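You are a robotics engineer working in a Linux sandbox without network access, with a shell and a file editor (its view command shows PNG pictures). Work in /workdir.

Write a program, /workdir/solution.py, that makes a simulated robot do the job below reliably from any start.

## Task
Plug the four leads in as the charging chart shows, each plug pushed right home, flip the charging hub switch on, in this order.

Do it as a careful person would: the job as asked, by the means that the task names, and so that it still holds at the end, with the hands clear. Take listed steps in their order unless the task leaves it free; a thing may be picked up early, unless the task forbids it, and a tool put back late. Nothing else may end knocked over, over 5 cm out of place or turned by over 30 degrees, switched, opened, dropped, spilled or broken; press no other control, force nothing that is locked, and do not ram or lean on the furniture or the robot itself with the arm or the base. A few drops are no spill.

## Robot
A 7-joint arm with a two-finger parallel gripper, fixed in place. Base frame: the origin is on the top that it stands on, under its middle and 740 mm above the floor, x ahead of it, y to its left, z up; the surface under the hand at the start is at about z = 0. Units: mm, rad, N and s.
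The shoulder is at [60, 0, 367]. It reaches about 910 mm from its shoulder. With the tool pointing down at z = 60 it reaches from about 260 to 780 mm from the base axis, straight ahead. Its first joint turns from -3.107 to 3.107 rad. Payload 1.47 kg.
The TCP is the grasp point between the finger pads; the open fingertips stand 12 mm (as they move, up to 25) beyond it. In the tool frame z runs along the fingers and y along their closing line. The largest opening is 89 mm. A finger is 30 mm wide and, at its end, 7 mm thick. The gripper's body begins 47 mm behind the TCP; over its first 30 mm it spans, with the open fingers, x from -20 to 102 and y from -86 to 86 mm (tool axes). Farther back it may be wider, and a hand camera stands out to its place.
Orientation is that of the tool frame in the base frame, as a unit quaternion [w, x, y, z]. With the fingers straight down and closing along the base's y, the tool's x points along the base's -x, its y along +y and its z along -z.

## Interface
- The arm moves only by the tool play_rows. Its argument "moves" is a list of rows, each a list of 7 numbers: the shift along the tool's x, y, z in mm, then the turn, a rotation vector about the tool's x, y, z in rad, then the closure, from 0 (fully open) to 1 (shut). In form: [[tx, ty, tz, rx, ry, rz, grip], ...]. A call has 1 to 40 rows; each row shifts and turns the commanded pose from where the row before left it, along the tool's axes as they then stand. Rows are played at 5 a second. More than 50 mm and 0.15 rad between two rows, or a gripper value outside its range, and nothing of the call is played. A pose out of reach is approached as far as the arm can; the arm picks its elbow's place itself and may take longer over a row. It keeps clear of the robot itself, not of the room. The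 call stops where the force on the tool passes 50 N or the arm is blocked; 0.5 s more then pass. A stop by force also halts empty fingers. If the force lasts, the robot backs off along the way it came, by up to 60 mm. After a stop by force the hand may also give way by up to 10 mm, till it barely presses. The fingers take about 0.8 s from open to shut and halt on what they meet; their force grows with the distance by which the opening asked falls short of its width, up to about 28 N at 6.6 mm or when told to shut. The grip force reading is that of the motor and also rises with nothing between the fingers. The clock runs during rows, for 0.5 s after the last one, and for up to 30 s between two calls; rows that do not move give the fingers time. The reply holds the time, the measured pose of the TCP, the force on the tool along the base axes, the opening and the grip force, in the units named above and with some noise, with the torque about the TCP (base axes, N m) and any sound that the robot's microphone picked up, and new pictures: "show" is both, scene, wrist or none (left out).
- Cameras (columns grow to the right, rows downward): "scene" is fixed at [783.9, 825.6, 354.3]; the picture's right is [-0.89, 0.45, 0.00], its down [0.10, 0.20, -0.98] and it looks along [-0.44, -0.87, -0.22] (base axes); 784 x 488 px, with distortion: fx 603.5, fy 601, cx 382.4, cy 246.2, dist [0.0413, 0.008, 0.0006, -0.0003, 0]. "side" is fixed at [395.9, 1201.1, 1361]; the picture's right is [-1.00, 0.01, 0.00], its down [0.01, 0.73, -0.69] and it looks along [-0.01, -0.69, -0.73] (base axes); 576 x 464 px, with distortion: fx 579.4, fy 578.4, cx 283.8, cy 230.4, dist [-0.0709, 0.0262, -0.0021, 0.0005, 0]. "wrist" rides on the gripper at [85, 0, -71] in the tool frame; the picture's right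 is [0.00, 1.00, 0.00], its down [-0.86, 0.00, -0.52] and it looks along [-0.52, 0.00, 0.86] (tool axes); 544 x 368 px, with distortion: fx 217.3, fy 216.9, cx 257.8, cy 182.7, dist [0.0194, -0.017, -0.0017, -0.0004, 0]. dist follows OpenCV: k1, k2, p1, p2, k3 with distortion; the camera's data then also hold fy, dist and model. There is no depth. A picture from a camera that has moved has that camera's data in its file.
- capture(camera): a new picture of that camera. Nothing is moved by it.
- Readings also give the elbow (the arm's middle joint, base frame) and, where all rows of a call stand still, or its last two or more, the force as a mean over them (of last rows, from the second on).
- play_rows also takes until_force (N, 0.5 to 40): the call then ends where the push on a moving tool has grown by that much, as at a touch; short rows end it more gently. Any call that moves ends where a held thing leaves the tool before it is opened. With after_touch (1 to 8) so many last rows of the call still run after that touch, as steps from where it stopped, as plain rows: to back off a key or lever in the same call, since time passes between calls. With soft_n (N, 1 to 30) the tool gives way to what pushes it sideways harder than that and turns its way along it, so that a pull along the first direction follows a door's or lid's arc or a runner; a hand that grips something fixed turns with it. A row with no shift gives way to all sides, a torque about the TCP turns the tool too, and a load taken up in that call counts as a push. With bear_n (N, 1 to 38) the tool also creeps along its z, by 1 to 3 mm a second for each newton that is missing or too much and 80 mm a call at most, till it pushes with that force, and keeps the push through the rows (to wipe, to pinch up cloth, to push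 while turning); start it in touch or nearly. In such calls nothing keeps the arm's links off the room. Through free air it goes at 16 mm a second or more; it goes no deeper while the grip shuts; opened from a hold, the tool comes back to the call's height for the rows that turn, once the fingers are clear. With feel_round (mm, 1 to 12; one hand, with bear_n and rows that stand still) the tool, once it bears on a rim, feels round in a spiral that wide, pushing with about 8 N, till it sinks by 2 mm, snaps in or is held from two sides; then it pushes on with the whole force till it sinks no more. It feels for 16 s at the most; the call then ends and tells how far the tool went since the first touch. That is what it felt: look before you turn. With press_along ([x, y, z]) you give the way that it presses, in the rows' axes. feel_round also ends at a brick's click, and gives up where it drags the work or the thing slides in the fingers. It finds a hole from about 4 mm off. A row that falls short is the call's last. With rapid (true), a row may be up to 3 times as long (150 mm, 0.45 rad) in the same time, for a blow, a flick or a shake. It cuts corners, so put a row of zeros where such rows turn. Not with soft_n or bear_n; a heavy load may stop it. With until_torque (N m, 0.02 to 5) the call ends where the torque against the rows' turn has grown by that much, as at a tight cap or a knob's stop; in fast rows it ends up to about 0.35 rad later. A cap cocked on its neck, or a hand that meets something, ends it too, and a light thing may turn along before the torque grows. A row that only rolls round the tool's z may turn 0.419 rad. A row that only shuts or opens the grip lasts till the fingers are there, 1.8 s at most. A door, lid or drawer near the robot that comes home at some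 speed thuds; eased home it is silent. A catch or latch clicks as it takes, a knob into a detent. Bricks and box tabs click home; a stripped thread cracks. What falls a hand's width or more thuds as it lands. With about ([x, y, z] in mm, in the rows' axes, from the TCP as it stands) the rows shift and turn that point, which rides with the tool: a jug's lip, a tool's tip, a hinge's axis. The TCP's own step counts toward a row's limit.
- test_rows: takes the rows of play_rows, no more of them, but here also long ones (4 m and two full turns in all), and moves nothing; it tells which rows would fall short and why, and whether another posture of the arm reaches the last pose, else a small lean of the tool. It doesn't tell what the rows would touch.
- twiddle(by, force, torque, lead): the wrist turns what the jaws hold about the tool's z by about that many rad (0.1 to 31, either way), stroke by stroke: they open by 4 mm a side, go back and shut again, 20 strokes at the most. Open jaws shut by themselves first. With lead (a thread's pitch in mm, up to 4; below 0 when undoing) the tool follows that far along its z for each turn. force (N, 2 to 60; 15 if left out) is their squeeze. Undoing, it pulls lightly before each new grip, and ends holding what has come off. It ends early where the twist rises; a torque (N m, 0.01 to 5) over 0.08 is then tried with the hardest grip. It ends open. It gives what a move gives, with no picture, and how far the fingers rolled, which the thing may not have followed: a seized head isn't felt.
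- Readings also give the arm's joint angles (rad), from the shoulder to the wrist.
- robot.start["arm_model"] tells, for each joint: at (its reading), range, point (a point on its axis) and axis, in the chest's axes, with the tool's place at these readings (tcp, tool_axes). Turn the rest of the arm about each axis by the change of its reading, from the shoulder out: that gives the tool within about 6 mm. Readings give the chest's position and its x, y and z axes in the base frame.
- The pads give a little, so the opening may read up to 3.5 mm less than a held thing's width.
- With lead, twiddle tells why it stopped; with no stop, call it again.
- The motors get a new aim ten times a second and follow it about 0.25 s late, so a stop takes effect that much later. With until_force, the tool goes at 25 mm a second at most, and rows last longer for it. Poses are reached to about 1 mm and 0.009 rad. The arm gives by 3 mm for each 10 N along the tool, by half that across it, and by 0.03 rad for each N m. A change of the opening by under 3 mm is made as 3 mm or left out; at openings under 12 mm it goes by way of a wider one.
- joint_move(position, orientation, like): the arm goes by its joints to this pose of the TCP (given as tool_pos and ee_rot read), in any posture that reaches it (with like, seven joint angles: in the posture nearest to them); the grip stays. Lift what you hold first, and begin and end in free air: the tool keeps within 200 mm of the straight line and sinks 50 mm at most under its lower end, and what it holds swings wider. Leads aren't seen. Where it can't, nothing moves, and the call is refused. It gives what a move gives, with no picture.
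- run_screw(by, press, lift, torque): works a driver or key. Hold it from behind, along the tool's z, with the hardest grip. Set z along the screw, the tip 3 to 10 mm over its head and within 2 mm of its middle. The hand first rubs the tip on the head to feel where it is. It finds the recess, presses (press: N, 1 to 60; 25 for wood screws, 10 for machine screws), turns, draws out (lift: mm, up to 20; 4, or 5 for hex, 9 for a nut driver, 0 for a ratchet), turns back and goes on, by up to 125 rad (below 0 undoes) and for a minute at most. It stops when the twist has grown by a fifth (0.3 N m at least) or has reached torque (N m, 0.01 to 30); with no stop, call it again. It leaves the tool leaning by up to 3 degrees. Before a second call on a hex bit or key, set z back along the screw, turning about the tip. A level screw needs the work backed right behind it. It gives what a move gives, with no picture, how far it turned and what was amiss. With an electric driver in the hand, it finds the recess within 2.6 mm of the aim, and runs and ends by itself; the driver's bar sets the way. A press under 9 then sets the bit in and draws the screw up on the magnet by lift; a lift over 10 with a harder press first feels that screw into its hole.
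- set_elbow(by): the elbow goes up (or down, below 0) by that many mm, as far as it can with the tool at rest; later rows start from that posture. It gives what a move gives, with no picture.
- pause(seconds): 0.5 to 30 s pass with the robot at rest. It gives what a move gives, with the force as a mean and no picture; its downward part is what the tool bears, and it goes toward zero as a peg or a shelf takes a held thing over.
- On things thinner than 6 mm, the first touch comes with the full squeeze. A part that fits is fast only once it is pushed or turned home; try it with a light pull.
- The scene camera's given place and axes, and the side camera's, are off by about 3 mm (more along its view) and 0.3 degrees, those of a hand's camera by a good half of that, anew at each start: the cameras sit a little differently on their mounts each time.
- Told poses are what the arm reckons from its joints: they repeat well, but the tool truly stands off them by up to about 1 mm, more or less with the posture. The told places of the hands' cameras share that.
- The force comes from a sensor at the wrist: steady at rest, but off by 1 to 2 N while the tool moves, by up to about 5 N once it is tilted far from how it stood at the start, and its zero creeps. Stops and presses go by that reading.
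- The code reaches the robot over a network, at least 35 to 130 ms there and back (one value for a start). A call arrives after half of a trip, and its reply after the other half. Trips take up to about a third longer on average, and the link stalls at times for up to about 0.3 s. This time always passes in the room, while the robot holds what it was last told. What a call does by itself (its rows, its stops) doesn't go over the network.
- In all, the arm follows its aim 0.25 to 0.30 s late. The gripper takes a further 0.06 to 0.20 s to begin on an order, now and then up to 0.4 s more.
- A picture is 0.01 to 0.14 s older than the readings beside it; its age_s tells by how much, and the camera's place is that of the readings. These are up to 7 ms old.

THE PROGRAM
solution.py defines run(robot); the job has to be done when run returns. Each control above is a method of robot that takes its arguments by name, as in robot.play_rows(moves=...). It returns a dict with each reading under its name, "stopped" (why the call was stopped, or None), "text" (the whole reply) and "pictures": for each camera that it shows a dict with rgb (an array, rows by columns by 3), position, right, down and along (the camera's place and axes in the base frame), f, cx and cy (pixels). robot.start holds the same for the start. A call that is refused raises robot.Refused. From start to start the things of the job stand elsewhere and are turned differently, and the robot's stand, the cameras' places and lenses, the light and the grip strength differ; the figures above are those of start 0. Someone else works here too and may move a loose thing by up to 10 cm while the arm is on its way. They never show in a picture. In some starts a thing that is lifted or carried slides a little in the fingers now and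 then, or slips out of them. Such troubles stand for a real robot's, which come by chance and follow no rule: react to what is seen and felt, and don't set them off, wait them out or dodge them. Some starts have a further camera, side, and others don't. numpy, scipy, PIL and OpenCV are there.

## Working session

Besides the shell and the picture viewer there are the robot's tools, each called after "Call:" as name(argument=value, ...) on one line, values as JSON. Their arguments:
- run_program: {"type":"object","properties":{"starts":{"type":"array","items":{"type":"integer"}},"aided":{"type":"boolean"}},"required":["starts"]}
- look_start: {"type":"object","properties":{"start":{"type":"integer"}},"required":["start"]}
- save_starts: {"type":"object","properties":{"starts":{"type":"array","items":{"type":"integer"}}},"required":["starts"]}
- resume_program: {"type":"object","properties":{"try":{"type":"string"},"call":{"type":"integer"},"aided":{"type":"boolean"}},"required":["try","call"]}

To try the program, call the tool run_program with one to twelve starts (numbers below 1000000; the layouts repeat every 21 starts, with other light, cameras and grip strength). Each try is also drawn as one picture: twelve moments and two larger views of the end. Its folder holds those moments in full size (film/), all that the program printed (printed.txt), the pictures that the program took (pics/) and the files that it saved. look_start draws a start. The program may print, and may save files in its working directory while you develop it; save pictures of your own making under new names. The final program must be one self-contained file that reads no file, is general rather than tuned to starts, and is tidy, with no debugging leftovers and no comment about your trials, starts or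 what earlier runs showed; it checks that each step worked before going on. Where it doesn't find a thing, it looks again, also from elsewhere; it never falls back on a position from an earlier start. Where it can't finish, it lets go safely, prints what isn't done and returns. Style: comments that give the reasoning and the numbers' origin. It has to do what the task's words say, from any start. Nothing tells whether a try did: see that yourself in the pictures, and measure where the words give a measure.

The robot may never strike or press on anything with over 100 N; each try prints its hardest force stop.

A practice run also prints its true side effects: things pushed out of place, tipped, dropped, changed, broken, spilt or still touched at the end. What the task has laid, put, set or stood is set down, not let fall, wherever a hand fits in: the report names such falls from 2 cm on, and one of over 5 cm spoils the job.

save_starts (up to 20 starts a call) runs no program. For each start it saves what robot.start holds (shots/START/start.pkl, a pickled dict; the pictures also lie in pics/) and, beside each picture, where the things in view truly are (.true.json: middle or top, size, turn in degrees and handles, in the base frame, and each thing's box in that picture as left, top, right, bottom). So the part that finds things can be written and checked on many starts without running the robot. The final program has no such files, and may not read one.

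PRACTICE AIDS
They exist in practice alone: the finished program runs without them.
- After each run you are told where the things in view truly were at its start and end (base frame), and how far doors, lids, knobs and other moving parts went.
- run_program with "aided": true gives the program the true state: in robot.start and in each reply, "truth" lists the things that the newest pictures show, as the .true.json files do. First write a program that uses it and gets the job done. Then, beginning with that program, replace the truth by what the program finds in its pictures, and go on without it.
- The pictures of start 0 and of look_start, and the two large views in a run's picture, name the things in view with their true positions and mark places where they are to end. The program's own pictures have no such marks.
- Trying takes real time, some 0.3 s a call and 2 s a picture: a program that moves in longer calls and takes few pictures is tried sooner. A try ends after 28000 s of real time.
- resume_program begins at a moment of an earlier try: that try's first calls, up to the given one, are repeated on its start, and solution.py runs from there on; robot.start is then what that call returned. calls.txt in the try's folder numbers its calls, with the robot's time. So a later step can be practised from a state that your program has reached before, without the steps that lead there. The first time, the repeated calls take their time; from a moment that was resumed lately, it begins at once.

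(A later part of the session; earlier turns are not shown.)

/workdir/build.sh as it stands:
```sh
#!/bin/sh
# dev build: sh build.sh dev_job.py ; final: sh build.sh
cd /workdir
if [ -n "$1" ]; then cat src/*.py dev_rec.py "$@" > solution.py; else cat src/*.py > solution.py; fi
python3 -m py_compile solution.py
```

```bash
cd /workdir && sed -n 290,540p src/h_work.py; cat dev_job.py dev_rec.py x5.py
```

```text
                    self.push(GRIP_PUSH + 3, 3.0, stuck)
            if was_in:
                return
        self.settle(self.before(socket, held, out, roll=roll))
        raise Trouble("the tip did not find its socket")

    def push_from_behind(self, socket):
        """Pushes a plug that sticks in its socket by its shoulders, with the fingers either side of the cable."""
        arm, station = self.arm, self.station
        behind = socket.place + self.table * UP - (socket.shape.tip + BODY + 5 + FINGER_HALF) * station.inward
        arm.grip(socket.shape.width + 9)
        for roll, lean in itertools.product(self.rolls(socket.place, ROLLS), (0.06, LEAN, -0.08)):
            axes = tool_frame(station.yaw, lean, roll)
            place = behind - (finger_reach(0) - 7.5) * axes[:, 2]
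            if np.linalg.norm(place - arm.place) > 55:
                try:
                    self.travel(place + 55 * UP, axes)
                except Trouble:
                    continue
            if arm.reaches([(place - 3 * station.inward, axes), (place + 40 * station.inward, axes)]):
                break
        else:
            raise Trouble("no room behind the plug")
        self.log("behind", roll, lean)
        arm.move([(place, axes)], until_force=6)
        self.settle((place, axes))
        arm.grip(7.0)       # the strain relief is 7 thick at the body
        if arm.gap > 9.5:
            raise Trouble("the fingers did not get behind the plug")
        self.look("behind")
        arm.sounds = ""
        self.push(FULL_PUSH, 1.5, lambda push: station.local(arm.place)[1] < BODY + FINGER_HALF - 6)
        arm.shift(-2 * station.inward)

    def check_hold(self, held, tag):
        """Makes sure that the plug sits in the fingers as it did; gives the picture."""
        arm = self.arm
        for again in (False, True):
            if again:       # what lies behind the plug may have misled the first picture
                step = 8 * UP - 30 * self.station.inward
                arm.shift(step if self.clearance([(arm.aim + step, arm.aim_axes)]) > 4 else 10 * UP, until_force=PULL_LIMIT)
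            view = self.look(tag)
            slide = held.slide(view)
            self.log("slide", slide, arm.gap)
            # A plug that sits well shows its ends within 4 pixels of these offsets, whatever the light.
            if np.abs(slide - [-0.7, -1.3]).max() < 5 and arm.gap > held.shape.width - 3:
                return view
        raise Trouble("the plug has slipped")

    def pick_up(self, socket, plug, view):
        """Takes a plug for plugging in; None if it does not lie well for that."""
        arm = self.arm
        grasps = [Grasp(plug.at(-HOLD_AT), plug.yaw, plug.shape.width, spare, self.table) for spare in (5.0, 3.0)]
        litter = [grasp.litter(view, plug) for grasp in grasps]
        self.log("litter", np.array(litter))
        grasp = grasps[1] if litter[0] > litter[1] + 3 else grasps[0]
        if min(litter) > 10 or plug.misfit > 0.2 or plug.roll or socket.failures % 4 == 3 or not self.can_take(grasp):
            return None
        arm.opening = grasp.opening
        try:
            self.travel(*grasp.raised(HOVER), may_flip=np.linalg.norm(socket.place[:2]) < 620)
        except Trouble:
            return None
        again = plug.fitted([self.look("hover")])
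        self.log("hover", again)
        if again.misfit > 0.3 or np.linalg.norm(again.middle - plug.middle) > 12:
            raise Trouble("the plug has been moved")
        # The slanting view shifts a raised plug along its length, so that comes from the view from above.
        rise = (again.place - plug.place) @ heading(plug.yaw)
        if rise > 4:
            return None
        high = bool(plug.dip) * (plug.at(-HOLD_AT)[2] - self.table - plug.shape.height / 2 + 1)
        plug = again.moved(-rise * heading(plug.yaw)).resting(self.table, 0.0)
        for lean in (LEAN, LEAST_LEAN):
            grasp = Grasp(plug.at(-HOLD_AT), plug.yaw, plug.shape.width, (grasp.opening - grasp.width) / 2, self.table, lean)
            try:
                self.route(socket, Held(plug, grasp.place, grasp.axes), grasp.raised(CARRY - 5))
                break
            except Trouble:
                pass
        else:
            return None
        self.lower_fingers(grasp, 2.5)
        pose = self.shut_flat(high)
        if arm.gap > grasp.width + FLAT:    # held by its corners: each mm too much is about 2.5 that one edge stands up
            high = min(2.5 * (arm.gap - grasp.width), 7.0)
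            arm.grip(grasp.opening)
            arm.move([grasp.raised(0)])
            pose = self.shut_flat(high)
        if abs(arm.gap - grasp.width) > FLAT:
            self.let_go(grasp.opening + 2)
            return None
        self.lift(grasp, plug, view)
        return Held(plug, *pose)

    def plug_in(self, socket, plug, overview):
        arm = self.arm
        plug, view = self.examine(socket, plug)
        held = self.pick_up(socket, plug, view)
        if held is None:
            socket.failures += 1
            return self.lay_out(socket, plug, view, overview)
        self.held = held
        try:
            self.check_hold(held, "lifted")
            poses, roll, out = self.route(socket, held, (arm.aim, arm.aim_axes))
            if not arm.move(poses, until_force=PULL_LIMIT):
                self.log(arm.stopped, arm.force)
                raise Trouble("the lead is caught")
            view = self.check_hold(held, "ready")
            # Seen between the fingers the socket's side offset is exact; its height is better known from the table.
            seen = spot_socket(view, self.station, socket, 4.5)
            aside = 0.0 if seen is None else np.clip((seen - socket.place) @ self.station.left, -2.5, 2.5)
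            self.log("seen", None if seen is None else self.station.axes @ (seen - socket.place))
            socket.place = socket.place + aside * self.station.left
            self.enter(socket, held, roll, out)
        except Trouble:
            self.look("trouble")
            self.put_back(socket, held, overview)
            raise
        socket.filled = True
        self.finish(socket, arm.heard("snap"))

    def finish(self, socket, snapped=False):
        """Pushes a plug that sticks in its socket right home, unless it has snapped in already, and leaves it."""
        try:
            if not snapped:
                self.push_from_behind(socket)
            socket.home = self.arm.heard("snap")
            self.log("finish", socket.name, socket.home)
        finally:
            self.let_go(socket.shape.width + 9)
            self.arm.sounds = ""

    # ---- the whole job

    def check(self, sockets):
        """Looks down on plugs that should be in, and notes those that are out or not right home."""
        for group in ([s for s in sockets if s in self.station.ports],
                      [s for s in sockets if self.station.local(s.place)[0] > HUB_HALF],
                      [s for s in sockets if self.station.local(s.place)[0] < -HUB_HALF]):
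            if not group:
                continue
            left = self.station.local(np.mean([s.place for s in group], 0))[0]
            views = (self.look_at_row(left - back * np.sign(left), out, up, 0.0, "check")
                     for back, out, up in ((0, 125, 200), (60, 130, 220), (120, 140, 260)))
            outs = {}
            for view in filter(None, views):
                outs.update({socket: self.stands_out(socket, view) for socket in group})
                group = [socket for socket in group if outs[socket] is None or outs[socket] > 3.5]
                if not group:
                    break
            for socket, out in outs.items():
                if socket in group:
                    socket.filled, socket.home = out is not None, False

    def next_plug(self, last):
        """Goes lead by lead, those next to the row first, since later cables pass over them.

        The hub's end goes first: that is the shorter way, and it doesn't take a cable across itself."""
        sockets = self.station.sockets
        begun = [s for s in sockets if not s.filled and s.failures < 5 and last and s.colour == last.colour]
        found = self.survey(lambda found: bool(begun) and all(s in found for s in begun))
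        if not found:
            raise Trouble("no loose plug is in sight")

        def cost(socket):
            plug, view = found[socket]
            litter = Grasp(plug.at(-HOLD_AT), plug.yaw, plug.shape.width, 3.0, self.table).litter(view, plug)
            row = plane_grid(self.station.at(0, -8, HUB_TOP), self.station.left, self.station.inward,
                             np.arange(-380, 380, 2.0), np.arange(0, 8, 2.0))
            draped = (view.sample(view.layers[socket.colour], row) > 0.8).sum() > 3
            lead = [found[s][0] for s in found if s.colour == socket.colour]
            ahead = [self.station.axes @ (other.middle - socket.place) for other in lead if other is not plug]
            buries = any(abs(left) < 45 and out < 130 for left, out, _ in ahead)    # its cable would hang over the other plug
            return (0.5 * min(litter, 100) + 100 * plug.misfit + 30 * max(socket.failures - 4, 0) - 100 * draped
                    - 200 * (socket in begun) - 30 * (socket in self.station.ports) + 60 * buries
                    + 0.6 * np.mean([self.station.local(other.middle)[1] for other in lead]))

        socket = min(found, key=cost)
        self.log("next", socket.name, {s.name[-7:]: round(cost(s)) for s in found})
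        return socket, *found[socket]

    def plug_all(self):
        """True once all eight plugs have snapped home and are seen to be so."""
        sockets = self.station.sockets
        last = None
        for _ in range(MAXTRIES):
            socket = None
            try:
                if self.arm.heard("pop") or all(s.home for s in sockets):
                    self.arm.sounds = ""
                    self.check([s for s in sockets if s.filled])
                    if all(s.home for s in sockets):
                        return True
                short = [s for s in sockets if s.filled and not s.home]
                if short:
                    self.check(short[:1])
                    if short[0].filled:
                        self.finish(short[0])
                    continue
                socket, plug, overview = self.next_plug(last)
                last = socket
                self.plug_in(socket, plug, overview)
            except Trouble as trouble:
                self.log("TROUBLE", trouble)
                if socket:
                    socket.failures += 1
        return False

    def rocker_shown(self, tag):
        """How many pixels of the red rocker the camera sees."""
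        view = self.look(tag)
        tint = chroma(cv2.GaussianBlur(view.rgb, (0, 0), 0.7), self.white)
        red = (np.abs(np.angle(tint)) < 0.25) & (np.abs(tint) > 0.45)
        corners = np.array(list(itertools.product((-14, 14), (-18, 18), (-8, 4)))) + SWITCH_AT
        shown = inside(view.pixel(corners @ self.station.axes + self.station.origin), np.argwhere(red)[:, ::-1]) > 0
        self.log("rocker", shown.sum())
        return shown.sum()

    def switch_on(self):
        """Presses the rocker's raised near end down with the edge of the shut fingers; True once it stays down."""
        arm = self.arm
        arm.grip(0.0)
        axes = tool_frame(self.station.yaw, 0.4)
        place = self.station.at(*SWITCH_AT + [0, 9, 1 + self.table]) - axes @ [FINGER_HALF, 0, finger_reach(0)]
        clear = place + 60 * UP - 40 * self.station.inward, axes
        self.travel(*clear)
        off = self.rocker_shown("switch0")
        for out in (0, 2, -1.5, 3.5):       # pressing this end again can never switch it off
            arm.move([(place + 15 * UP, axes)])
            self.settle((place + 5 * UP - out * self.station.inward, axes))
            arm.sounds, rest = "", arm.force[2]
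            arm.shift(-10 * UP, step=0.5, until_force=1.5)
            touch = arm.place[2]
            for _ in range(24):
                push, sunk = arm.force[2] - rest, touch - arm.place[2]
                self.log("switch", self.station.axes @ (arm.place - place), arm.force, arm.sounds)
                # Its end sinks by 3 and clicks on the way; it may need 35 N, and is at its stop when the push grows again.
                if push > 40 or (push > 8 and sunk > 1.5 and arm.heard("click")):
                    break
                arm.shift(-1.2 * UP)
            arm.move([(place + 15 * UP, axes), clear])
            if self.rocker_shown("switch1") > 1.15 * off:   # tipped toward the camera, it shows 30 % more
                return True
        return False
NAMES=['orange','teal','red','purple']
COL=[.85*np.exp(1j*np.radians(25)),.67*np.exp(1j*np.radians(-173.6)),1.05*np.exp(1j*np.radians(-.6)),.51*np.exp(1j*np.radians(-107))]
def tplug(t):
    sh={'wide':WIDE,'narrow':NARROW,'round':ROUND}[t['name'].split()[1]]; yaw=np.radians(t['yaw']+90)
    return Plug(NAMES.index(t['name'].split()[0]),sh,np.array(t['centre'],float)+({'wide':15.5,'narrow':17,'round':15}[sh.name]-15)*heading(yaw),yaw)
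class Dev(Job):
    def log(s,*w):
        r=s.arm.robot; o=[]
        for x in w:
            if isinstance(x,Plug):
                t=r.truth.get(f'{NAMES[x.colour]} {x.shape.name} plug'); 
                x=f"<{NAMES[x.colour]} {x.shape.name} {s.station.local(x.middle)[:2].round()} yaw {np.degrees(wrap(x.yaw)):.0f} mis {x.misfit:.2f}"+(f" roll {np.degrees(x.roll):.0f} dip {np.degrees(x.dip):.0f} up {x.middle[2]-x.shape.rest(x.roll,x.dip):.1f}" if x.roll or x.dip else '')+(f" | err {((x.place-tplug(t).place)@x.axes).round(1)} tilt {t['tilt']} z {t['foot_top_z']}>" if t else '>')
            elif isinstance(x,np.ndarray): x=str(x.astype(float).round(2 if np.abs(np.nan_to_num(x)).max()<4 else 1).tolist()).replace(",","")
            elif isinstance(x,float): x=round(float(x),2)
            elif isinstance(x,str) and x.startswith('stopped'): x='STOP '+x[15:40]
            o.append(str(x))
        with open('dev.txt','a') as f: f.write(f"{r.n:4d} {r.last['time_s']:6.1f} "+' '.join(o)+'\n')
    def look(s,tag=''):
        r=s.arm.robot; r.tag=tag; r.extra=dict(shift=s.arm.camera_shift,held=(lambda h:h and (h.colour,h.shape.name,h.place,h.axes))(getattr(s,'held',None)))
        v=Job.look(s,tag); s.log('pic',r.k-1,tag)
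        if tag in('lifted','ready'):
            h=s.held; t=r.truth.get(f'{NAMES[h.colour]} {h.shape.name} plug')
            if t: A=s.arm.axes@h.axes; s.log('true',(np.array(t['centre'])-h.front(s.arm))@A+[{'wide':15.5,'narrow':17,'round':15}[h.shape.name],0,0],90-t['tilt'],'UPSIDE' if not h.shape.round and heading(np.radians(t['yaw']+90))@A[:,0]<0 else '')
        return v
MAXTRIES=36
def run(robot):
    r=Rec(robot); j=Dev(r); a=j.arm; ok=None; np.random.seed(1)
    try:
        j.learn_station(); st=j.station
        if 'charging hub switch' in r.truth:
            sw=np.array(r.truth['charging hub switch']['centre'],float); sw[2]=0; T=Station(sw+60*U_+46*N_,-np.pi/4)
            j.log('station',np.degrees(st.yaw),*[T.local(s.place) for s in st.sockets[::3]+st.docks],[d.shape.name for d in st.docks])
        for s,n in zip(st.sockets,'port1 port2 port3 port4 baby tooth face night'.split()): s.name=n
        a.grip(27)
        ok=j.plug_all() and j.switch_on(); j.look_at_row(0,120,390,-.3,'end')
        print(ok,[s.name for s in st.sockets if not s.home],sum(s.failures for s in st.sockets))
    except Exception:
        import traceback; j.log(traceback.format_exc()); print('CRASH')


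# ======== development only ========
import pickle
class Rec:
    def __init__(s,robot):
        s._r=robot; s.start=robot.start; s.Refused=robot.Refused; s.log=[]; s.tag=''; s.last=robot.start; s.truth={}; s.n=0; s.k=0; s.extra=None
        s._t(robot.start)
    def _t(s,rep):
        for t in rep.get('truth') or []: s.truth[t['name']]=t
    def __getattr__(s,name):
        f=getattr(s._r,name)
        def g(**k):
            s.n+=1
            rep=f(**k); s._t(rep)
            if 'tool_pos' in rep: s.last=rep
            if name=='capture':
                pic=dict(rep['pictures'][k['camera']]); pic['rgb']=cv2.imencode('.png',np.asarray(pic['rgb']),[cv2.IMWRITE_PNG_COMPRESSION,1])[1]
                e=dict(tag=s.tag,n=s.n,cam=k['camera'],pic=pic,p=s.last['tool_pos'],q=s.last['ee_rot'],gap=s.last['finger_gap'],truth=rep.get('truth'),t=s.last['time_s'],extra=s.extra); s.k+=1
                with open('log.pkl','ab') as fh: pickle.dump(e,fh)
            return rep
        return g
U_=np.array([.70711,.70711,0]);N_=np.array([-.70711,.70711,0])
run0=run
def run(robot,N=4):
    t={t['name']:t for t in robot.start['truth']}; key=tuple(int(round(x)) for x in t['red wide plug']['centre'][:2]) if 'red wide plug' in t else (0,0)
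    mode={(428,-25):1,(431,-30):0,(488,33):0,(287,60):1}; mode=next((m for k,m in mode.items() if abs(k[0]-key[0])+abs(k[1]-key[1])<3),None)
    if mode is None: return run0(robot)
    r=Rec(robot); j=Dev(r); a=j.arm
    try:
        j.learn_station(); st=j.station
        for s,n in zip(st.sockets,'port1 port2 port3 port4 baby tooth face night'.split()): s.name=n
        S={s.name:s for s in st.sockets}; a.grip(27)
        first,second=(S['port3'],S['face']) if mode else (S['night'],S['port4'])
        for k in range(4):
            if first.filled: break
            try:
                f=j.survey(lambda f: first in f); j.log('next',first.name); j.plug_in(first,*f[first])
            except Trouble as t: j.log('TROUBLE',t)
        real=j.route; j.route=lambda *a:None
        for k in range(N):
            try:
                f=j.survey(lambda f: second in f); j.log('next',second.name); plug,over=f[second]
                plug,view=j.examine(second,plug)
                j.held=j.pick_up(second,plug,view)
                if j.held is None: j.lay_out(second,plug,view,over); continue
                try: j.check_hold(j.held,'lifted')
                except Trouble as t: j.log('TROUBLE',t)
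                second.tumbles=0
                for back,sp in itertools.product((120,80,50),((0,1.2,-1.2),(1.2,-1.2,0),(-1.2,0,1.2))[k%3]):
                    p=(a.aim-back*heading(plug.yaw),turn(sp*UP)@a.aim_axes); q=(p[0]-50*UP,p[1])
                    if st.local(p[0])[1]>80 and j.clearance(along_path((a.aim,a.aim_axes),[p,q]))>5 and a.reaches([p,q]): j.log('BAD',back,sp); a.move([p],until_force=4.5); j.lower_and_let_go(); break
                else: j.put_back(second,j.held,over)
            except Trouble as t: j.log('TROUBLE',t)
    except Exception:
        import traceback; j.log(traceback.format_exc()); print('CRASH')
```

```bash
cd /workdir && sed -i 's/def run(robot,N=4)/def run(robot,N=7)/' x5.py && sh build.sh dev_job.py x5.py
```

```text
(no output)
```

Call:
run_program(starts=[28,27,29,40,42,44,45,46,51,52,53,54], aided=true)

```text
start 28: the program ran to its end; ended at 337 s after 257 calls; force stops 0; side effects: none; picture: runs/020_start28/film.png
truly, at the start (base frame, mm): teal lead middle [752.0, 239.0, 2.0]; teal wide plug middle [643.0, 174.0, 5.0], turned 126.0 degrees; teal round plug middle [669.0, 138.0, 6.0], turned 126.0 degrees; orange lead middle [272.0, 46.0, 2.0]; orange wide plug middle [359.0, 143.0, 5.0], turned -52.0 degrees; orange narrow plug middle [385.0, 108.0, 5.0], turned -52.0 degrees; purple lead middle [620.0, 239.0, 2.0]; purple wide plug middle [493.0, 207.0, 5.0], turned 114.0 degrees; purple round plug middle [511.0, 167.0, 6.0], turned 114.0 degrees; red lead middle [316.0, -93.0, 2.0]; red wide plug middle [428.0, -25.0, 5.0], turned -68.0 degrees; red narrow plug middle [443.0, -66.0, 5.0], turned -68.0 degrees; charging hub switch middle [557.0, -76.0, 56.0], turned to -0.0 degrees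 (shut 0.0, open 20.0)
truly, at the end (base frame, mm): teal lead middle [752.0, 239.0, 2.0]; teal wide plug middle [643.0, 174.0, 5.0], turned 126.0 degrees; teal round plug middle [669.0, 138.0, 6.0], turned 126.0 degrees; orange lead middle [265.0, 64.0, 2.0]; orange wide plug middle [359.0, 143.0, 5.0], turned -52.0 degrees; orange narrow plug middle [383.0, 124.0, 5.0], turned -70.0 degrees; purple lead middle [620.0, 239.0, 2.0]; purple wide plug middle [493.0, 207.0, 5.0], turned 114.0 degrees; purple round plug middle [511.0, 167.0, 6.0], turned 114.0 degrees; red lead middle [353.0, 64.0, 11.0]; red wide plug middle [542.0, -4.0, 30.0], turned -135.0 degrees; red narrow plug middle [248.0, -53.0, 5.0], turned -175.0 degrees; charging hub switch middle [557.0, -76.0, 56.0], turned to -0.0 degrees (shut 0.0, open 20.0)
truly, parts that move: charging hub switch turns from 0 (shut) to 20 (open) degrees: -0 at the start, -0 to -0 on the way, -0 at the end

start 27: the program ran to its end; ended at 366 s after 263 calls; force stops 0; side effects: none; picture: runs/020_start27/film.png
truly, at the start (base frame, mm): teal lead middle [753.0, 218.0, 2.0]; teal wide plug middle [646.0, 157.0, 5.0], turned 116.0 degrees; teal round plug middle [665.0, 117.0, 6.0], turned 116.0 degrees; orange lead middle [350.0, 146.0, 2.0]; orange wide plug middle [453.0, 226.0, 5.0], turned -62.0 degrees; orange narrow plug middle [473.0, 186.0, 5.0], turned -62.0 degrees; purple lead middle [586.0, 245.0, 2.0]; purple wide plug middle [513.0, 137.0, 5.0], turned 155.0 degrees; purple round plug middle [552.0, 119.0, 6.0], turned 155.0 degrees; red lead middle [311.0, -79.0, 2.0]; red wide plug middle [431.0, -30.0, 5.0], turned -77.0 degrees; red narrow plug middle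 [440.0, -73.0, 5.0], turned -77.0 degrees; charging hub switch middle [593.0, -41.0, 56.0], turned to -0.0 degrees (shut 0.0, open 20.0)
truly, at the end (base frame, mm): teal lead middle [753.0, 218.0, 2.0]; teal wide plug middle [648.0, 157.0, 5.0], turned 115.0 degrees; teal round plug middle [665.0, 117.0, 6.0], turned 116.0 degrees; orange lead middle [350.0, 146.0, 2.0]; orange wide plug middle [453.0, 226.0, 5.0], turned -62.0 degrees; orange narrow plug middle [473.0, 186.0, 5.0], turned -62.0 degrees; purple lead middle [465.0, -8.0, 8.0]; purple wide plug middle [512.0, 99.0, 6.0], turned -39.0 degrees; purple round plug middle [433.0, -114.0, 30.0], turned -135.0 degrees; red lead middle [311.0, -79.0, 2.0]; red wide plug middle [431.0, -30.0, 5.0], turned -77.0 degrees; red narrow plug middle [440.0, -73.0, 5.0], turned -77.0 degrees; charging hub switch middle [593.0, -41.0, 56.0], turned to -0.0 degrees (shut 0.0, open 20.0); charging chart middle [842.0, -46.0, 133.0], turned -137.0 degrees
truly, parts that move: charging hub switch turns from 0 (shut) to 20 (open) degrees: -0 at the start, -0 to -0 on the way, -0 at the end

start 29: the program ran to its end; ended at 467 s after 307 calls; force stops 0; side effects: none; picture: runs/020_start29/film.png
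truly, at the start (base frame, mm): teal lead middle [620.0, 221.0, 2.0]; teal wide plug middle [543.0, 112.0, 5.0], turned 165.0 degrees; teal round plug middle [586.0, 101.0, 6.0], turned 165.0 degrees; orange lead middle [293.0, 28.0, 2.0]; orange wide plug middle [375.0, 129.0, 5.0], turned -49.0 degrees; orange narrow plug middle [403.0, 96.0, 5.0], turned -49.0 degrees; purple lead middle [632.0, 329.0, 2.0]; purple wide plug middle [533.0, 244.0, 5.0], turned 141.0 degrees; purple round plug middle [567.0, 216.0, 6.0], turned 141.0 degrees; red lead middle [371.0, -24.0, 2.0]; red wide plug middle [488.0, 33.0, 5.0], turned -74.0 degrees; red narrow plug middle [499.0, -10.0, 5.0], turned -74.0 degrees; charging hub switch middle [593.0, -41.0, 56.0], turned to -0.0 degrees (shut 0.0, open 20.0)
truly, at the end (base frame, mm): teal lead middle [589.0, 197.0, 2.0]; teal wide plug middle [510.0, 93.0, 5.0], turned 178.0 degrees; teal round plug middle [602.0, 60.0, 6.0], turned -180.0 degrees; orange lead middle [293.0, 28.0, 2.0]; orange wide plug middle [375.0, 129.0, 5.0], turned -49.0 degrees; orange narrow plug middle [403.0, 96.0, 5.0], turned -48.0 degrees; purple lead middle [477.0, 17.0, 12.0]; purple wide plug middle [423.0, 43.0, 8.0], turned 86.0 degrees; purple round plug middle [433.0, -114.0, 30.0], turned -136.0 degrees; red lead middle [371.0, -24.0, 2.0]; red wide plug middle [488.0, 33.0, 5.0], turned -74.0 degrees; red narrow plug middle [499.0, -10.0, 5.0], turned -74.0 degrees; charging hub switch middle [593.0, -41.0, 56.0], turned to -0.0 degrees (shut 0.0, open 20.0); charging chart middle [741.0, -147.0, 133.0], turned -132.0 degrees
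truly, parts that move: charging hub switch turns from 0 (shut) to 20 (open) degrees: -0 at the start, -0 to -0 on the way, -0 at the end

start 40: the program ran to its end; ended at 446 s after 272 calls; force stops 0; side effects: none; picture: runs/020_start40/film.png
truly, at the start (base frame, mm): teal lead middle [672.0, 309.0, 2.0]; teal wide plug middle [560.0, 241.0, 5.0], turned 131.0 degrees; teal round plug middle [589.0, 208.0, 6.0], turned 131.0 degrees; orange lead middle [394.0, 52.0, 2.0]; orange wide plug middle [420.0, 180.0, 5.0], turned -21.0 degrees; orange narrow plug middle [460.0, 163.0, 5.0], turned -21.0 degrees; purple lead middle [366.0, 384.0, 2.0]; purple wide plug middle [310.0, 266.0, 5.0], turned 164.0 degrees; purple round plug middle [352.0, 254.0, 6.0], turned 164.0 degrees; red lead middle [273.0, -70.0, 2.0]; red wide plug middle [287.0, 60.0, 5.0], turned -16.0 degrees; red narrow plug middle [329.0, 47.0, 5.0], turned -16.0 degrees; charging hub switch middle [487.0, -6.0, 56.0], turned to -0.0 degrees (shut 0.0, open 20.0)
truly, at the end (base frame, mm): teal lead middle [672.0, 309.0, 2.0]; teal wide plug middle [560.0, 241.0, 5.0], turned 131.0 degrees; teal round plug middle [589.0, 208.0, 6.0], turned 131.0 degrees; orange lead middle [400.0, 46.0, 2.0]; orange wide plug middle [419.0, 174.0, 5.0], turned -22.0 degrees; orange narrow plug middle [459.0, 162.0, 5.0], turned -15.0 degrees; purple lead middle [381.0, 392.0, 2.0]; purple wide plug middle [310.0, 266.0, 5.0], turned 164.0 degrees; purple round plug middle [484.0, 282.0, 6.0], turned -140.0 degrees; red lead middle [438.0, 236.0, 8.0]; red wide plug middle [471.0, 67.0, 30.0], turned -135.0 degrees; red narrow plug middle [425.0, 219.0, 5.0], turned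 150.0 degrees; charging hub switch middle [487.0, -6.0, 56.0], turned to -0.0 degrees (shut 0.0, open 20.0); charging chart middle [663.0, -104.0, 133.0], turned -136.0 degrees
truly, parts that move: charging hub switch turns from 0 (shut) to 20 (open) degrees: -0 at the start, -0 to -0 on the way, -0 at the end

start 42: the program ran to its end; ended at 528 s after 409 calls; force stops 0; side effects: none; picture: runs/020_start42/film.png
truly, at the start (base frame, mm): teal lead middle [567.0, 221.0, 2.0]; teal wide plug middle [497.0, 111.0, 5.0], turned 157.0 degrees; teal round plug middle [538.0, 94.0, 6.0], turned 157.0 degrees; orange lead middle [209.0, 119.0, 2.0]; orange wide plug middle [327.0, 175.0, 5.0], turned -74.0 degrees; orange narrow plug middle [338.0, 133.0, 5.0], turned -74.0 degrees; purple lead middle [492.0, 293.0, 2.0]; purple wide plug middle [369.0, 250.0, 5.0], turned 119.0 degrees; purple round plug middle [390.0, 211.0, 6.0], turned 119.0 degrees; red lead middle [267.0, -65.0, 2.0]; red wide plug middle [384.0, -8.0, 5.0], turned -74.0 degrees; red narrow plug middle [395.0, -51.0, 5.0], turned -74.0 degrees; charging hub switch middle [522.0, -41.0, 56.0], turned to -0.0 degrees (shut 0.0, open 20.0)
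truly, at the end (base frame, mm): teal lead middle [579.0, 238.0, 13.0]; teal wide plug middle [535.0, 59.0, 30.0], turned -135.0 degrees; teal round plug middle [757.0, 281.0, 30.0], turned -134.0 degrees; orange lead middle [544.0, 223.0, 14.0]; orange wide plug middle [563.0, 88.0, 30.0], turned -136.0 degrees; orange narrow plug middle [679.0, 205.0, 30.0], turned -134.0 degrees; purple lead middle [343.0, 23.0, 14.0]; purple wide plug middle [478.0, 3.0, 30.0], turned -134.0 degrees; purple round plug middle [361.0, -114.0, 30.0], turned -135.0 degrees; red lead middle [328.0, -13.0, 13.0]; red wide plug middle [506.0, 31.0, 30.0], turned -134.0 degrees; red narrow plug middle [283.0, -191.0, 30.0], turned -135.0 degrees; charging hub switch middle [522.0, -41.0, 56.0], turned to 20.0 degrees (shut 0.0, open 20.0); charging chart middle [687.0, -150.0, 133.0], turned -136.0 degrees
truly, parts that move: charging hub switch turns from 0 (shut) to 20 (open) degrees: -0 at the start, -0 to 20 on the way, 20 at the end
True [] 1

start 44: the program ran to its end; ended at 853 s after 670 calls; force stops 0; side effects: none; picture: runs/020_start44/film.png
truly, at the start (base frame, mm): teal lead middle [664.0, 332.0, 2.0]; teal wide plug middle [594.0, 222.0, 5.0], turned 157.0 degrees; teal round plug middle [635.0, 205.0, 6.0], turned 157.0 degrees; orange lead middle [231.0, 27.0, 2.0]; orange wide plug middle [309.0, 131.0, 5.0], turned -47.0 degrees; orange narrow plug middle [338.0, 99.0, 5.0], turned -47.0 degrees; purple lead middle [574.0, 361.0, 2.0]; purple wide plug middle [461.0, 295.0, 5.0], turned 130.0 degrees; purple round plug middle [489.0, 261.0, 6.0], turned 130.0 degrees; red lead middle [361.0, -53.0, 2.0]; red wide plug middle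 [415.0, 66.0, 5.0], turned -34.0 degrees; red narrow plug middle [451.0, 40.0, 5.0], turned -34.0 degrees; charging hub switch middle [557.0, -6.0, 56.0], turned to -0.0 degrees (shut 0.0, open 20.0)
truly, at the end (base frame, mm): teal lead middle [615.0, 273.0, 12.0]; teal wide plug middle [570.0, 95.0, 30.0], turned -136.0 degrees; teal round plug middle [792.0, 317.0, 30.0], turned -134.0 degrees; orange lead middle [575.0, 192.0, 20.0]; orange wide plug middle [599.0, 123.0, 30.0], turned -136.0 degrees; orange narrow plug middle [714.0, 240.0, 30.0], turned -133.0 degrees; purple lead middle [377.0, -11.0, 14.0]; purple wide plug middle [514.0, 38.0, 30.0], turned -134.0 degrees; purple round plug middle [397.0, -79.0, 30.0], turned -135.0 degrees; red lead middle [417.0, 35.0, 19.0]; red wide plug middle [542.0, 67.0, 30.0], turned -137.0 degrees; red narrow plug middle [321.0, -151.0, 30.0], turned -152.0 degrees; charging hub switch middle [557.0, -5.0, 56.0], turned to 20.0 degrees (shut 0.0, open 20.0); charging chart middle [779.0, -30.0, 133.0], turned -133.0 degrees
truly, parts that move: charging hub switch turns from 0 (shut) to 20 (open) degrees: -0 at the start, -0 to 20 on the way, 20 at the end
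True [] 9

start 45: the program ran to its end; ended at 625 s after 474 calls; force stops 0; side effects: none; picture: runs/020_start45/film.png
truly, at the start (base frame, mm): teal lead middle [566.0, 268.0, 2.0]; teal wide plug middle [477.0, 173.0, 5.0], turned 147.0 degrees; teal round plug middle [514.0, 149.0, 6.0], turned 147.0 degrees; orange lead middle [241.0, -10.0, 2.0]; orange wide plug middle [297.0, 107.0, 5.0], turned -35.0 degrees; orange narrow plug middle [333.0, 80.0, 5.0], turned -35.0 degrees; purple lead middle [430.0, 322.0, 2.0]; purple wide plug middle [339.0, 229.0, 5.0], turned 145.0 degrees; purple round plug middle [375.0, 204.0, 6.0], turned 145.0 degrees; red lead middle [318.0, -137.0, 2.0]; red wide plug middle [369.0, -23.0, 5.0], turned -22.0 degrees; red narrow plug middle [409.0, -41.0, 5.0], turned -22.0 degrees; charging hub switch middle [522.0, -41.0, 56.0], turned to -0.0 degrees (shut 0.0, open 20.0); charging chart middle [717.0, -86.0, 133.0], turned -134.0 degrees
truly, at the end (base frame, mm): teal lead middle [579.0, 238.0, 14.0]; teal wide plug middle [535.0, 59.0, 30.0], turned -136.0 degrees; teal round plug middle [757.0, 282.0, 30.0], turned -134.0 degrees; orange lead middle [542.0, 223.0, 14.0]; orange wide plug middle [563.0, 88.0, 30.0], turned -136.0 degrees; orange narrow plug middle [678.0, 205.0, 29.0], turned -133.0 degrees; purple lead middle [344.0, 23.0, 13.0]; purple wide plug middle [478.0, 3.0, 30.0], turned -134.0 degrees; purple round plug middle [362.0, -114.0, 29.0], turned -135.0 degrees; red lead middle [347.0, -61.0, 16.0]; red wide plug middle [506.0, 31.0, 30.0], turned -133.0 degrees; red narrow plug middle [283.0, -191.0, 30.0], turned -135.0 degrees; charging hub switch middle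 [522.0, -41.0, 56.0], turned to 20.0 degrees (shut 0.0, open 20.0); charging chart middle [717.0, -86.0, 133.0], turned -134.0 degrees
truly, parts that move: charging hub switch turns from 0 (shut) to 20 (open) degrees: -0 at the start, -0 to 20 on the way, 20 at the end
True [] 3

start 46: the program ran to its end; ended at 587 s after 461 calls; force stops 0; side effects: none; picture: runs/020_start46/film.png
truly, at the start (base frame, mm): teal lead middle [682.0, 324.0, 2.0]; teal wide plug middle [558.0, 303.0, 5.0], turned 100.0 degrees; teal round plug middle [566.0, 260.0, 6.0], turned 100.0 degrees; orange lead middle [221.0, 166.0, 2.0]; orange wide plug middle [342.0, 213.0, 5.0], turned -79.0 degrees; orange narrow plug middle [350.0, 169.0, 5.0], turned -79.0 degrees; purple lead middle [553.0, 423.0, 2.0]; purple wide plug middle [451.0, 342.0, 5.0], turned 138.0 degrees; purple round plug middle [484.0, 313.0, 6.0], turned 138.0 degrees; red lead middle [307.0, 27.0, 2.0]; red wide plug middle [409.0, 109.0, 5.0], turned -61.0 degrees; red narrow plug middle [429.0, 70.0, 5.0], turned -61.0 degrees; charging hub switch middle [557.0, 65.0, 56.0], turned to -0.0 degrees (shut 0.0, open 20.0)
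truly, at the end (base frame, mm): teal lead middle [614.0, 343.0, 12.0]; teal wide plug middle [570.0, 166.0, 30.0], turned -136.0 degrees; teal round plug middle [793.0, 388.0, 30.0], turned -134.0 degrees; orange lead middle [568.0, 334.0, 23.0]; orange wide plug middle [599.0, 194.0, 30.0], turned -135.0 degrees; orange narrow plug middle [714.0, 311.0, 30.0], turned 44.0 degrees; purple lead middle [363.0, 108.0, 29.0]; purple wide plug middle [514.0, 109.0, 30.0], turned -134.0 degrees; purple round plug middle [397.0, -7.0, 29.0], turned 44.0 degrees; red lead middle [360.0, 92.0, 12.0]; red wide plug middle [542.0, 137.0, 30.0], turned -134.0 degrees; red narrow plug middle [319.0, -84.0, 30.0], turned -137.0 degrees; charging hub switch middle [557.0, 65.0, 56.0], turned to 20.0 degrees (shut 0.0, open 20.0); charging chart middle [704.0, -42.0, 133.0], turned -136.0 degrees
truly, parts that move: charging hub switch turns from 0 (shut) to 20 (open) degrees: -0 at the start, -0 to 20 on the way, 20 at the end
True [] 3

start 51: the program ran to its end; ended at 601 s after 474 calls; force stops 0; side effects: none; picture: runs/020_start51/film.png
truly, at the start (base frame, mm): teal lead middle [665.0, 323.0, 2.0]; teal wide plug middle [546.0, 270.0, 5.0], turned 124.0 degrees; teal round plug middle [570.0, 234.0, 6.0], turned 124.0 degrees; orange lead middle [214.0, 74.0, 2.0]; orange wide plug middle [284.0, 184.0, 5.0], turned -42.0 degrees; orange narrow plug middle [316.0, 153.0, 5.0], turned -42.0 degrees; purple lead middle [496.0, 326.0, 2.0]; purple wide plug middle [437.0, 210.0, 5.0], turned 163.0 degrees; purple round plug middle [479.0, 197.0, 6.0], turned 163.0 degrees; red lead middle [293.0, -51.0, 2.0]; red wide plug middle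 [326.0, 73.0, 5.0], turned -20.0 degrees; red narrow plug middle [367.0, 57.0, 5.0], turned -20.0 degrees; charging hub switch middle [522.0, 30.0, 56.0], turned to -0.0 degrees (shut 0.0, open 20.0); charging chart middle [737.0, -7.0, 133.0], turned -140.0 degrees
truly, at the end (base frame, mm): teal lead middle [579.0, 308.0, 13.0]; teal wide plug middle [535.0, 130.0, 30.0], turned -135.0 degrees; teal round plug middle [758.0, 352.0, 30.0], turned -134.0 degrees; orange lead middle [558.0, 295.0, 15.0]; orange wide plug middle [563.0, 159.0, 30.0], turned -136.0 degrees; orange narrow plug middle [679.0, 276.0, 31.0], turned -134.0 degrees; purple lead middle [344.0, 91.0, 14.0]; purple wide plug middle [478.0, 73.0, 30.0], turned -135.0 degrees; purple round plug middle [362.0, -44.0, 30.0], turned -135.0 degrees; red lead middle [378.0, 16.0, 12.0]; red wide plug middle [506.0, 101.0, 30.0], turned -134.0 degrees; red narrow plug middle [283.0, -120.0, 28.0], turned -135.0 degrees; charging hub switch middle [522.0, 30.0, 56.0], turned to 20.0 degrees (shut 0.0, open 20.0); charging chart middle [737.0, -7.0, 133.0], turned -140.0 degrees
truly, parts that move: charging hub switch turns from 0 (shut) to 20 (open) degrees: -0 at the start, -0 to 20 on the way, 20 at the end
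True [] 2

start 52: the program ran to its end; ended at 789 s after 600 calls; force stops 0; side effects: none; picture: runs/020_start52/film.png
truly, at the start (base frame, mm): teal lead middle [733.0, 271.0, 2.0]; teal wide plug middle [624.0, 217.0, 5.0], turned 110.0 degrees; teal round plug middle [639.0, 176.0, 6.0], turned 110.0 degrees; orange lead middle [230.0, 139.0, 2.0]; orange wide plug middle [342.0, 206.0, 5.0], turned -69.0 degrees; orange narrow plug middle [356.0, 164.0, 5.0], turned -69.0 degrees; purple lead middle [477.0, 393.0, 2.0]; purple wide plug middle [413.0, 279.0, 5.0], turned 161.0 degrees; purple round plug middle [454.0, 264.0, 6.0], turned 161.0 degrees; red lead middle [390.0, 101.0, 2.0]; red wide plug middle [498.0, 174.0, 5.0], turned -65.0 degrees; red narrow plug middle [515.0, 134.0, 5.0], turned -65.0 degrees; charging hub switch middle [557.0, -6.0, 56.0], turned to -0.0 degrees (shut 0.0, open 20.0); brush head box middle [355.0, -510.0, 55.0], turned -147.0 degrees; charging chart middle [739.0, -93.0, 133.0], turned -133.0 degrees
truly, at the end (base frame, mm): teal lead middle [616.0, 225.0, 24.0]; teal wide plug middle [569.0, 94.0, 30.0], turned -131.0 degrees; teal round plug middle [793.0, 317.0, 30.0], turned -134.0 degrees; orange lead middle [578.0, 258.0, 12.0]; orange wide plug middle [599.0, 123.0, 30.0], turned -136.0 degrees; orange narrow plug middle [713.0, 240.0, 30.0], turned -132.0 degrees; purple lead middle [379.0, 58.0, 13.0]; purple wide plug middle [514.0, 38.0, 30.0], turned -135.0 degrees; purple round plug middle [397.0, -78.0, 29.0], turned -135.0 degrees; red lead middle [385.0, 29.0, 13.0]; red wide plug middle [542.0, 67.0, 30.0], turned -136.0 degrees; red narrow plug middle [319.0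, -155.0, 30.0], turned -137.0 degrees; charging hub switch middle [557.0, -5.0, 56.0], turned to 20.0 degrees (shut 0.0, open 20.0); charging chart middle [739.0, -93.0, 133.0], turned -133.0 degrees
truly, parts that move: charging hub switch turns from 0 (shut) to 20 (open) degrees: -0 at the start, -0 to 20 on the way, 20 at the end
True [] 11

start 53: the program ran to its end; ended at 810 s after 558 calls; force stops 0; side effects: none; picture: runs/020_start53/film.png
truly, at the start (base frame, mm): teal lead middle [601.0, 337.0, 2.0]; teal wide plug middle [495.0, 262.0, 5.0], turned 135.0 degrees; teal round plug middle [526.0, 230.0, 6.0], turned 135.0 degrees; orange lead middle [439.0, 52.0, 21.0]; orange wide plug middle [458.0, 174.0, 5.0], turned -12.0 degrees; orange narrow plug middle [500.0, 163.0, 5.0], turned -12.0 degrees; purple lead middle [495.0, 306.0, 2.0]; purple wide plug middle [383.0, 249.0, 5.0], turned 117.0 degrees; purple round plug middle [403.0, 210.0, 6.0], turned 117.0 degrees; red lead middle [289.0, 61.0, 2.0]; red wide plug middle [403.0, 123.0, 5.0], turned -71.0 degrees; red narrow plug middle [416.0, 81.0, 5.0], turned -71.0 degrees; charging hub switch middle [487.0, -6.0, 56.0], turned to -0.0 degrees (shut 0.0, open 20.0)
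truly, at the end (base frame, mm): teal lead middle [568.0, 256.0, 17.0]; teal wide plug middle [500.0, 95.0, 30.0], turned -136.0 degrees; teal round plug middle [722.0, 317.0, 30.0], turned -134.0 degrees; orange lead middle [527.0, 185.0, 12.0]; orange wide plug middle [528.0, 123.0, 30.0], turned -135.0 degrees; orange narrow plug middle [644.0, 241.0, 30.0], turned -136.0 degrees; purple lead middle [309.0, 59.0, 13.0]; purple wide plug middle [443.0, 38.0, 30.0], turned -135.0 degrees; purple round plug middle [326.0, -79.0, 29.0], turned -135.0 degrees; red lead middle [292.0, 22.0, 13.0]; red wide plug middle [471.0, 66.0, 30.0], turned -134.0 degrees; red narrow plug middle [248.0, -155.0, 29.0], turned -136.0 degrees; charging hub switch middle [486.0, -5.0, 56.0], turned to 20.0 degrees (shut 0.0, open 20.0); charging chart middle [628.0, -129.0, 133.0], turned -136.0 degrees
truly, parts that move: charging hub switch turns from 0 (shut) to 20 (open) degrees: -0 at the start, -0 to 20 on the way, 20 at the end
True [] 6

start 54: the program ran to its end; ended at 535 s after 444 calls; force stops 0; side effects: none; picture: runs/020_start54/film.png
truly, at the start (base frame, mm): teal lead middle [585.0, 421.0, 2.0]; teal wide plug middle [505.0, 318.0, 5.0], turned 152.0 degrees; teal round plug middle [543.0, 297.0, 6.0], turned 152.0 degrees; orange lead middle [277.0, 222.0, 2.0]; orange wide plug middle [348.0, 331.0, 5.0], turned -43.0 degrees; orange narrow plug middle [380.0, 300.0, 5.0], turned -43.0 degrees; purple lead middle [512.0, 516.0, 2.0]; purple wide plug middle [426.0, 418.0, 5.0], turned 148.0 degrees; purple round plug middle [463.0, 395.0, 6.0], turned 148.0 degrees; red lead middle [299.0, 115.0, 2.0]; red wide plug middle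 [385.0, 213.0, 5.0], turned -51.0 degrees; red narrow plug middle [412.0, 179.0, 5.0], turned -51.0 degrees; charging hub switch middle [522.0, 100.0, 56.0], turned to -0.0 degrees (shut 0.0, open 20.0)
truly, at the end (base frame, mm): teal lead middle [579.0, 380.0, 11.0]; teal wide plug middle [535.0, 201.0, 29.0], turned -136.0 degrees; teal round plug middle [757.0, 424.0, 30.0], turned -134.0 degrees; orange lead middle [545.0, 364.0, 14.0]; orange wide plug middle [563.0, 229.0, 30.0], turned -136.0 degrees; orange narrow plug middle [679.0, 346.0, 30.0], turned -135.0 degrees; purple lead middle [336.0, 167.0, 29.0]; purple wide plug middle [478.0, 144.0, 30.0], turned -135.0 degrees; purple round plug middle [362.0, 27.0, 30.0], turned 45.0 degrees; red lead middle [329.0, 130.0, 11.0]; red wide plug middle [507.0, 172.0, 30.0], turned -135.0 degrees; red narrow plug middle [283.0, -48.0, 29.0], turned -138.0 degrees; charging hub switch middle [522.0, 101.0, 56.0], turned to 20.0 degrees (shut 0.0, open 20.0); charging chart middle [679.0, 17.0, 133.0], turned -136.0 degrees
truly, parts that move: charging hub switch turns from 0 (shut) to 20 (open) degrees: -0 at the start, -0 to 20 on the way, 20 at the end
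True [] 2
```

```bash
cd /workdir; cat sum.sh; sh sum.sh 020 150 2>&1 | sed -n '/start42/,$p' | head -150
```

```text
#!/bin/sh
for d in runs/$1_*; do printf "%s: " ${d##*start}; grep -E " next |TROUBLE|lay out|finish|pic .* behind| try |Error|draw out" $d/dev.txt | awk '{ if ($3=="next") {k++; printf " %d:%s", k,$4} else if ($3=="lay") printf "(L%d)",$6; else if ($3=="draw") printf "(d)"; else if ($3=="try") printf "."; else if ($3=="pic") printf "B"; else if ($3=="finish") printf ($5=="True"?"+":"-"); else {n=NF; printf "[%s %s]", $(n-1),$n} }' | sed -E 's/(\[[a-z ]*\])\1\1+/\1.../g' | cut -c1-${2:-420}; echo " | $(tail -1 $d/printed.txt | cut -c1-80) $(tail -1 $d/dev.txt | cut -c5-11)"; done
```

```bash
cd /workdir && sh sum.sh 020 700; cat seg.sh
```

```text
27:  1:night.+ 2:port4(L17)(d) 3:port4 4:port4 5:port4 6:port4 7:port4 8:port4
 |    353.2
28:  1:port3.+ 2:face(L14) 3:face(L14) 4:face 5:face 6:face 7:face(L14)[the arm] 8:face(L14)[the arm]
 |    336.9
29:  1:night(L11) 2:night.+ 3:port4 4:port4(d) 5:port4[has slipped] 6:port4 7:port4[has slipped] 8:port4 9:port4(L4)
 |    455.4
40:  1:port3.+ 2:face(d) 3:face 4:face(L4) 5:face 6:face 7:face(L14) 8:face
 |    434.0
42:  1:port3.+ 2:face.+ 3:tooth(L11) 4:tooth.+ 5:port2.+ 6:port1.+ 7:baby.+ 8:port4.+ 9:night.+
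 | True [] 1   527.8
44:  1:port2.+ 2:tooth.+ 3:port3.+ 4:face(L4) 5:face.+ 6:port1.+ 7:baby[is caught] 8:baby(L14) 9:baby[has slipped] 10:baby(L14) 11:baby....+ 12:port4.+ 13:night(L4)(d) 14:night(L11)(d) 15:night(L11)(d) 16:night(L11) 17:night.+
 | True [] 9   853.4
45:  1:port3.+ 2:face(L14) 3:face(L4) 4:face.+ 5:port2.+ 6:tooth.+ 7:port1.+ 8:baby.+ 9:port4(L4)(d) 10:port4.+ 11:night.+
 | True [] 3   625.1
46:  1:port3.+ 2:face(L4) 3:face.+ 4:port2.+ 5:tooth.+ 6:port1.+ 7:baby(L4)(d) 8:baby.+ 9:port4.+ 10:night(L4)(d) 11:night.+
 | True [] 3   587.0
51:  1:port2.+ 2:tooth.+ 3:port3.+ 4:face.+ 5:port4.+ 6:night(L4)(d) 7:night.+ 8:port1.+ 9:baby(L4) 10:baby..+
 | True [] 2   601.2
52:  1:port2.+ 2:tooth(L11)[on something] 3:tooth(L4) 4:tooth(L11) 5:tooth[was seen] 6:face[on something] 7:face(L14)(d) 8:face.+ 9:port3(L17) 10:port3.+ 11:port4.+ 12:night.+ 13:port1(L17) 14:port1.+ 15:baby(L14)(d) 16:baby..+ 17:tooth(L4)(d) 18:tooth.+
 | True [] 11   789.0
53:  1:port2(L10) 2:port2(L4)(d) 3:tooth(L11) 4:tooth.+ 5:port2.+ 6:baby(L14)[on something] 7:baby..+ 8:port1(L17) 9:port1.+ 10:face.+ 11:port3.+ 12:port4.+ 13:night(d).+
 | True [] 6   810.3
54:  1:port2.+ 2:tooth[has slipped] 3:tooth.+ 4:port3.+ 5:face.+ 6:port4.+ 7:night(L4)(d) 8:night.+ 9:port1.+ 10:baby.+
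 | True [] 2   534.6
#!/bin/sh
# seg.sh RUN N : log of the N-th attempt, compact
awk -v n=$2 '$3=="next"{k++} k==n' runs/$1/dev.txt | cut -c1-4,12-330 | sed 's/  */ /g; s/STOP.*//; s/\[ /[/g' | grep -v " pic [0-9]* \(survey\)\| travel 0 [1-9]\| next .*{" | sed "s/ tilt 90//; s/\.0\b//g" | awk '{ if ($2=="push") printf "%s%s%s ", $3,$4","$5","$6,$9$10; else if ($2=="pic") printf "#%s ",$3; else {$1=""; printf "|%s ", $0}}'; echo
```

```bash
cd /workdir && sh seg.sh 020_start44 5; echo; sh seg.sh 020_start44 11; echo; grep -n "check" runs/020_start44/dev.txt | cut -c1-100 | tail -14
```

```text
#30 | top <red narrow [28. 131.] yaw 56 mis 0.02 | err [-0.8 0.2 -0.4] tilt 87 z [0, 11]> #31 | stereo <red narrow [29. 131.] yaw 56 mis 0.02 roll 0 dip 2 up -2.2 | err [-0.4 0.3 -2.7] tilt 87 z [0, 11]> | litter [0 0] #32 | hover <red narrow [28. 131.] yaw 57 mis 0.01 | err [-1.4 0.6 -0.4] tilt 87 z [0, 11]> | route -101.5 -0 10 [0 0 0] | touch [0.55 0.02 -0.9] [0.3 0.1 1] | gap 14 0 #33 | true [0.68 -0.58 1.05] 3 | slide [-1 1] 14 | route -101.81 -0 10 [0 0 0] #34 | true [0.75 0.28 0.48] 3 | slide [-3 -1] 14 | seen [-0.5 -0 -1.5] | try 0 0 30.4 32.2[0.28,0.99,2.3] 31[0,2.97,1.9] 30[1.1,6.2,3.4] 29.4[0.7,9.2,4.7] 29.3[1.4,12,5.4] 28.2[1.9,14.8,5.1] 27[2.4,16.5,5.9] 24.1[2.8,16.3,2.6]heard:snap | finish face True | travel 0 0 | travel 80 4 | refused [-0.58 -0.63 1.04 2.81 2.34 -0.29 -0.19] [-0.76 -0.46 0.93 2.6 2.76 -0.62 0.07] it found no way there; nothing moved 

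#63 | top <orange narrow [156. 255.] yaw 105 mis 0.03 | err [-1.4 -0.9 -2.4] tilt 82 z [-1, 14]> #64 #65 | stereo <orange narrow [156. 256.] yaw 105 mis 0.06 roll 0 dip 6 up -0.8 | err [-0.8 -0.9 -3.6] tilt 82 z [-1, 14]> | litter [12.6 6.6] #66 | hover <orange narrow [156. 256.] yaw 105 mis 0.01 roll 0 dip 6 up 0.1 | err [-0.9 -0.3 -2.7] tilt 82 z [-1, 14]> | route 209.67 0 10 [0 0 0] | touch [-0.71 0.19 -0.6] [0.8 -0.1 1.4] | gap 14 3.04 | pressed 14 [0.7 -0.1 0.8] -3.9 | pressed2 14 [0.5 -0.4 0.4] -3.9 #67 | true [1.24 -0.7 0.93] 0 | slide [0 1] 14 | route 209.74 0 10 [0 0 0] #68 | true [2.14 -0.02 0.43] -1 | slide [0 -1] 14 | seen [0 0 -1.5] | try 0 0 30.91 31.4[0.92,0.78,-0.6] 31.3[-0.42,3.25,-0.8] 31.2[-1.8,6.6,1.3] 31.2[-2.7,9.2,0.6] 31.1[-3,11.8,1.3] | feel True [0.14 0.14 -0.1] [1.27 0.28 -0.4] | feel True [-0.14 0 0.1] [0.71 1.27 -1.2] | caught False True | try 0 2 31.02 32.5[0.21,0.64,-0.2] 32.3[-1.06,3.18,0.6] 32.2[-1.1,6,0] 32.1[-2,8.5,1.6] 32[-2.7,11.3,1.6] | feel True [1.41 -0 -0.3] [1.2 0.78 -0.6] | feel False [-2.55 0 0.6] [1.56 1.27 -0.1] | caught False False | try 0 -2 30.76 31.9[0,0.71,0.4] 31.7[0.29,2.55,-0.1] 31.6[-1.1,5.9,1.4] 31.5[-2.3,8.3,1.3] 31.4[-2.7,11.2,1.5] | feel True [2.69 -0.14 0.7] [0.85 0.14 0.1] | feel True [-0.99 -0.28 0.2] [1.06 0.35 -0.6] | caught False True | try -1.8 1 30.87 31.8[0.28,0.28,0.3] 31.7[-0.42,2.69,-0.1] 31.3[-0.8,5.6,1.4] 31.2[-0.3,6.9,0.4] 30.4[0.1,9,0.8] 29.3[-0.7,11.3,1.5] 28.4[-1.2,12.8,1.5] 25.2[0,11.6,1.1]heard:snap | finish baby True 

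469: 645  824.2 pic 99 check
470: 645  824.2 check port1 -0.18 -0.07 0.08
471: 645  824.2 check port2 0.29 -0.12 0.06
472: 645  824.2 check port3 0.55 -0.72 0.04
473: 645  824.2 check port4 -4.37 -0.49 0.2
475: 648  827.5 pic 100 check
476: 648  827.5 check baby 1.09 -0.43 0.03
477: 648  827.5 check tooth 0.67 0.26 0.02
479: 653  834.8 pic 101 check
480: 653  834.8 check face 2.81 -2.03 0.02
481: 653  834.8 check night -0.38 -0.63 0.02
```

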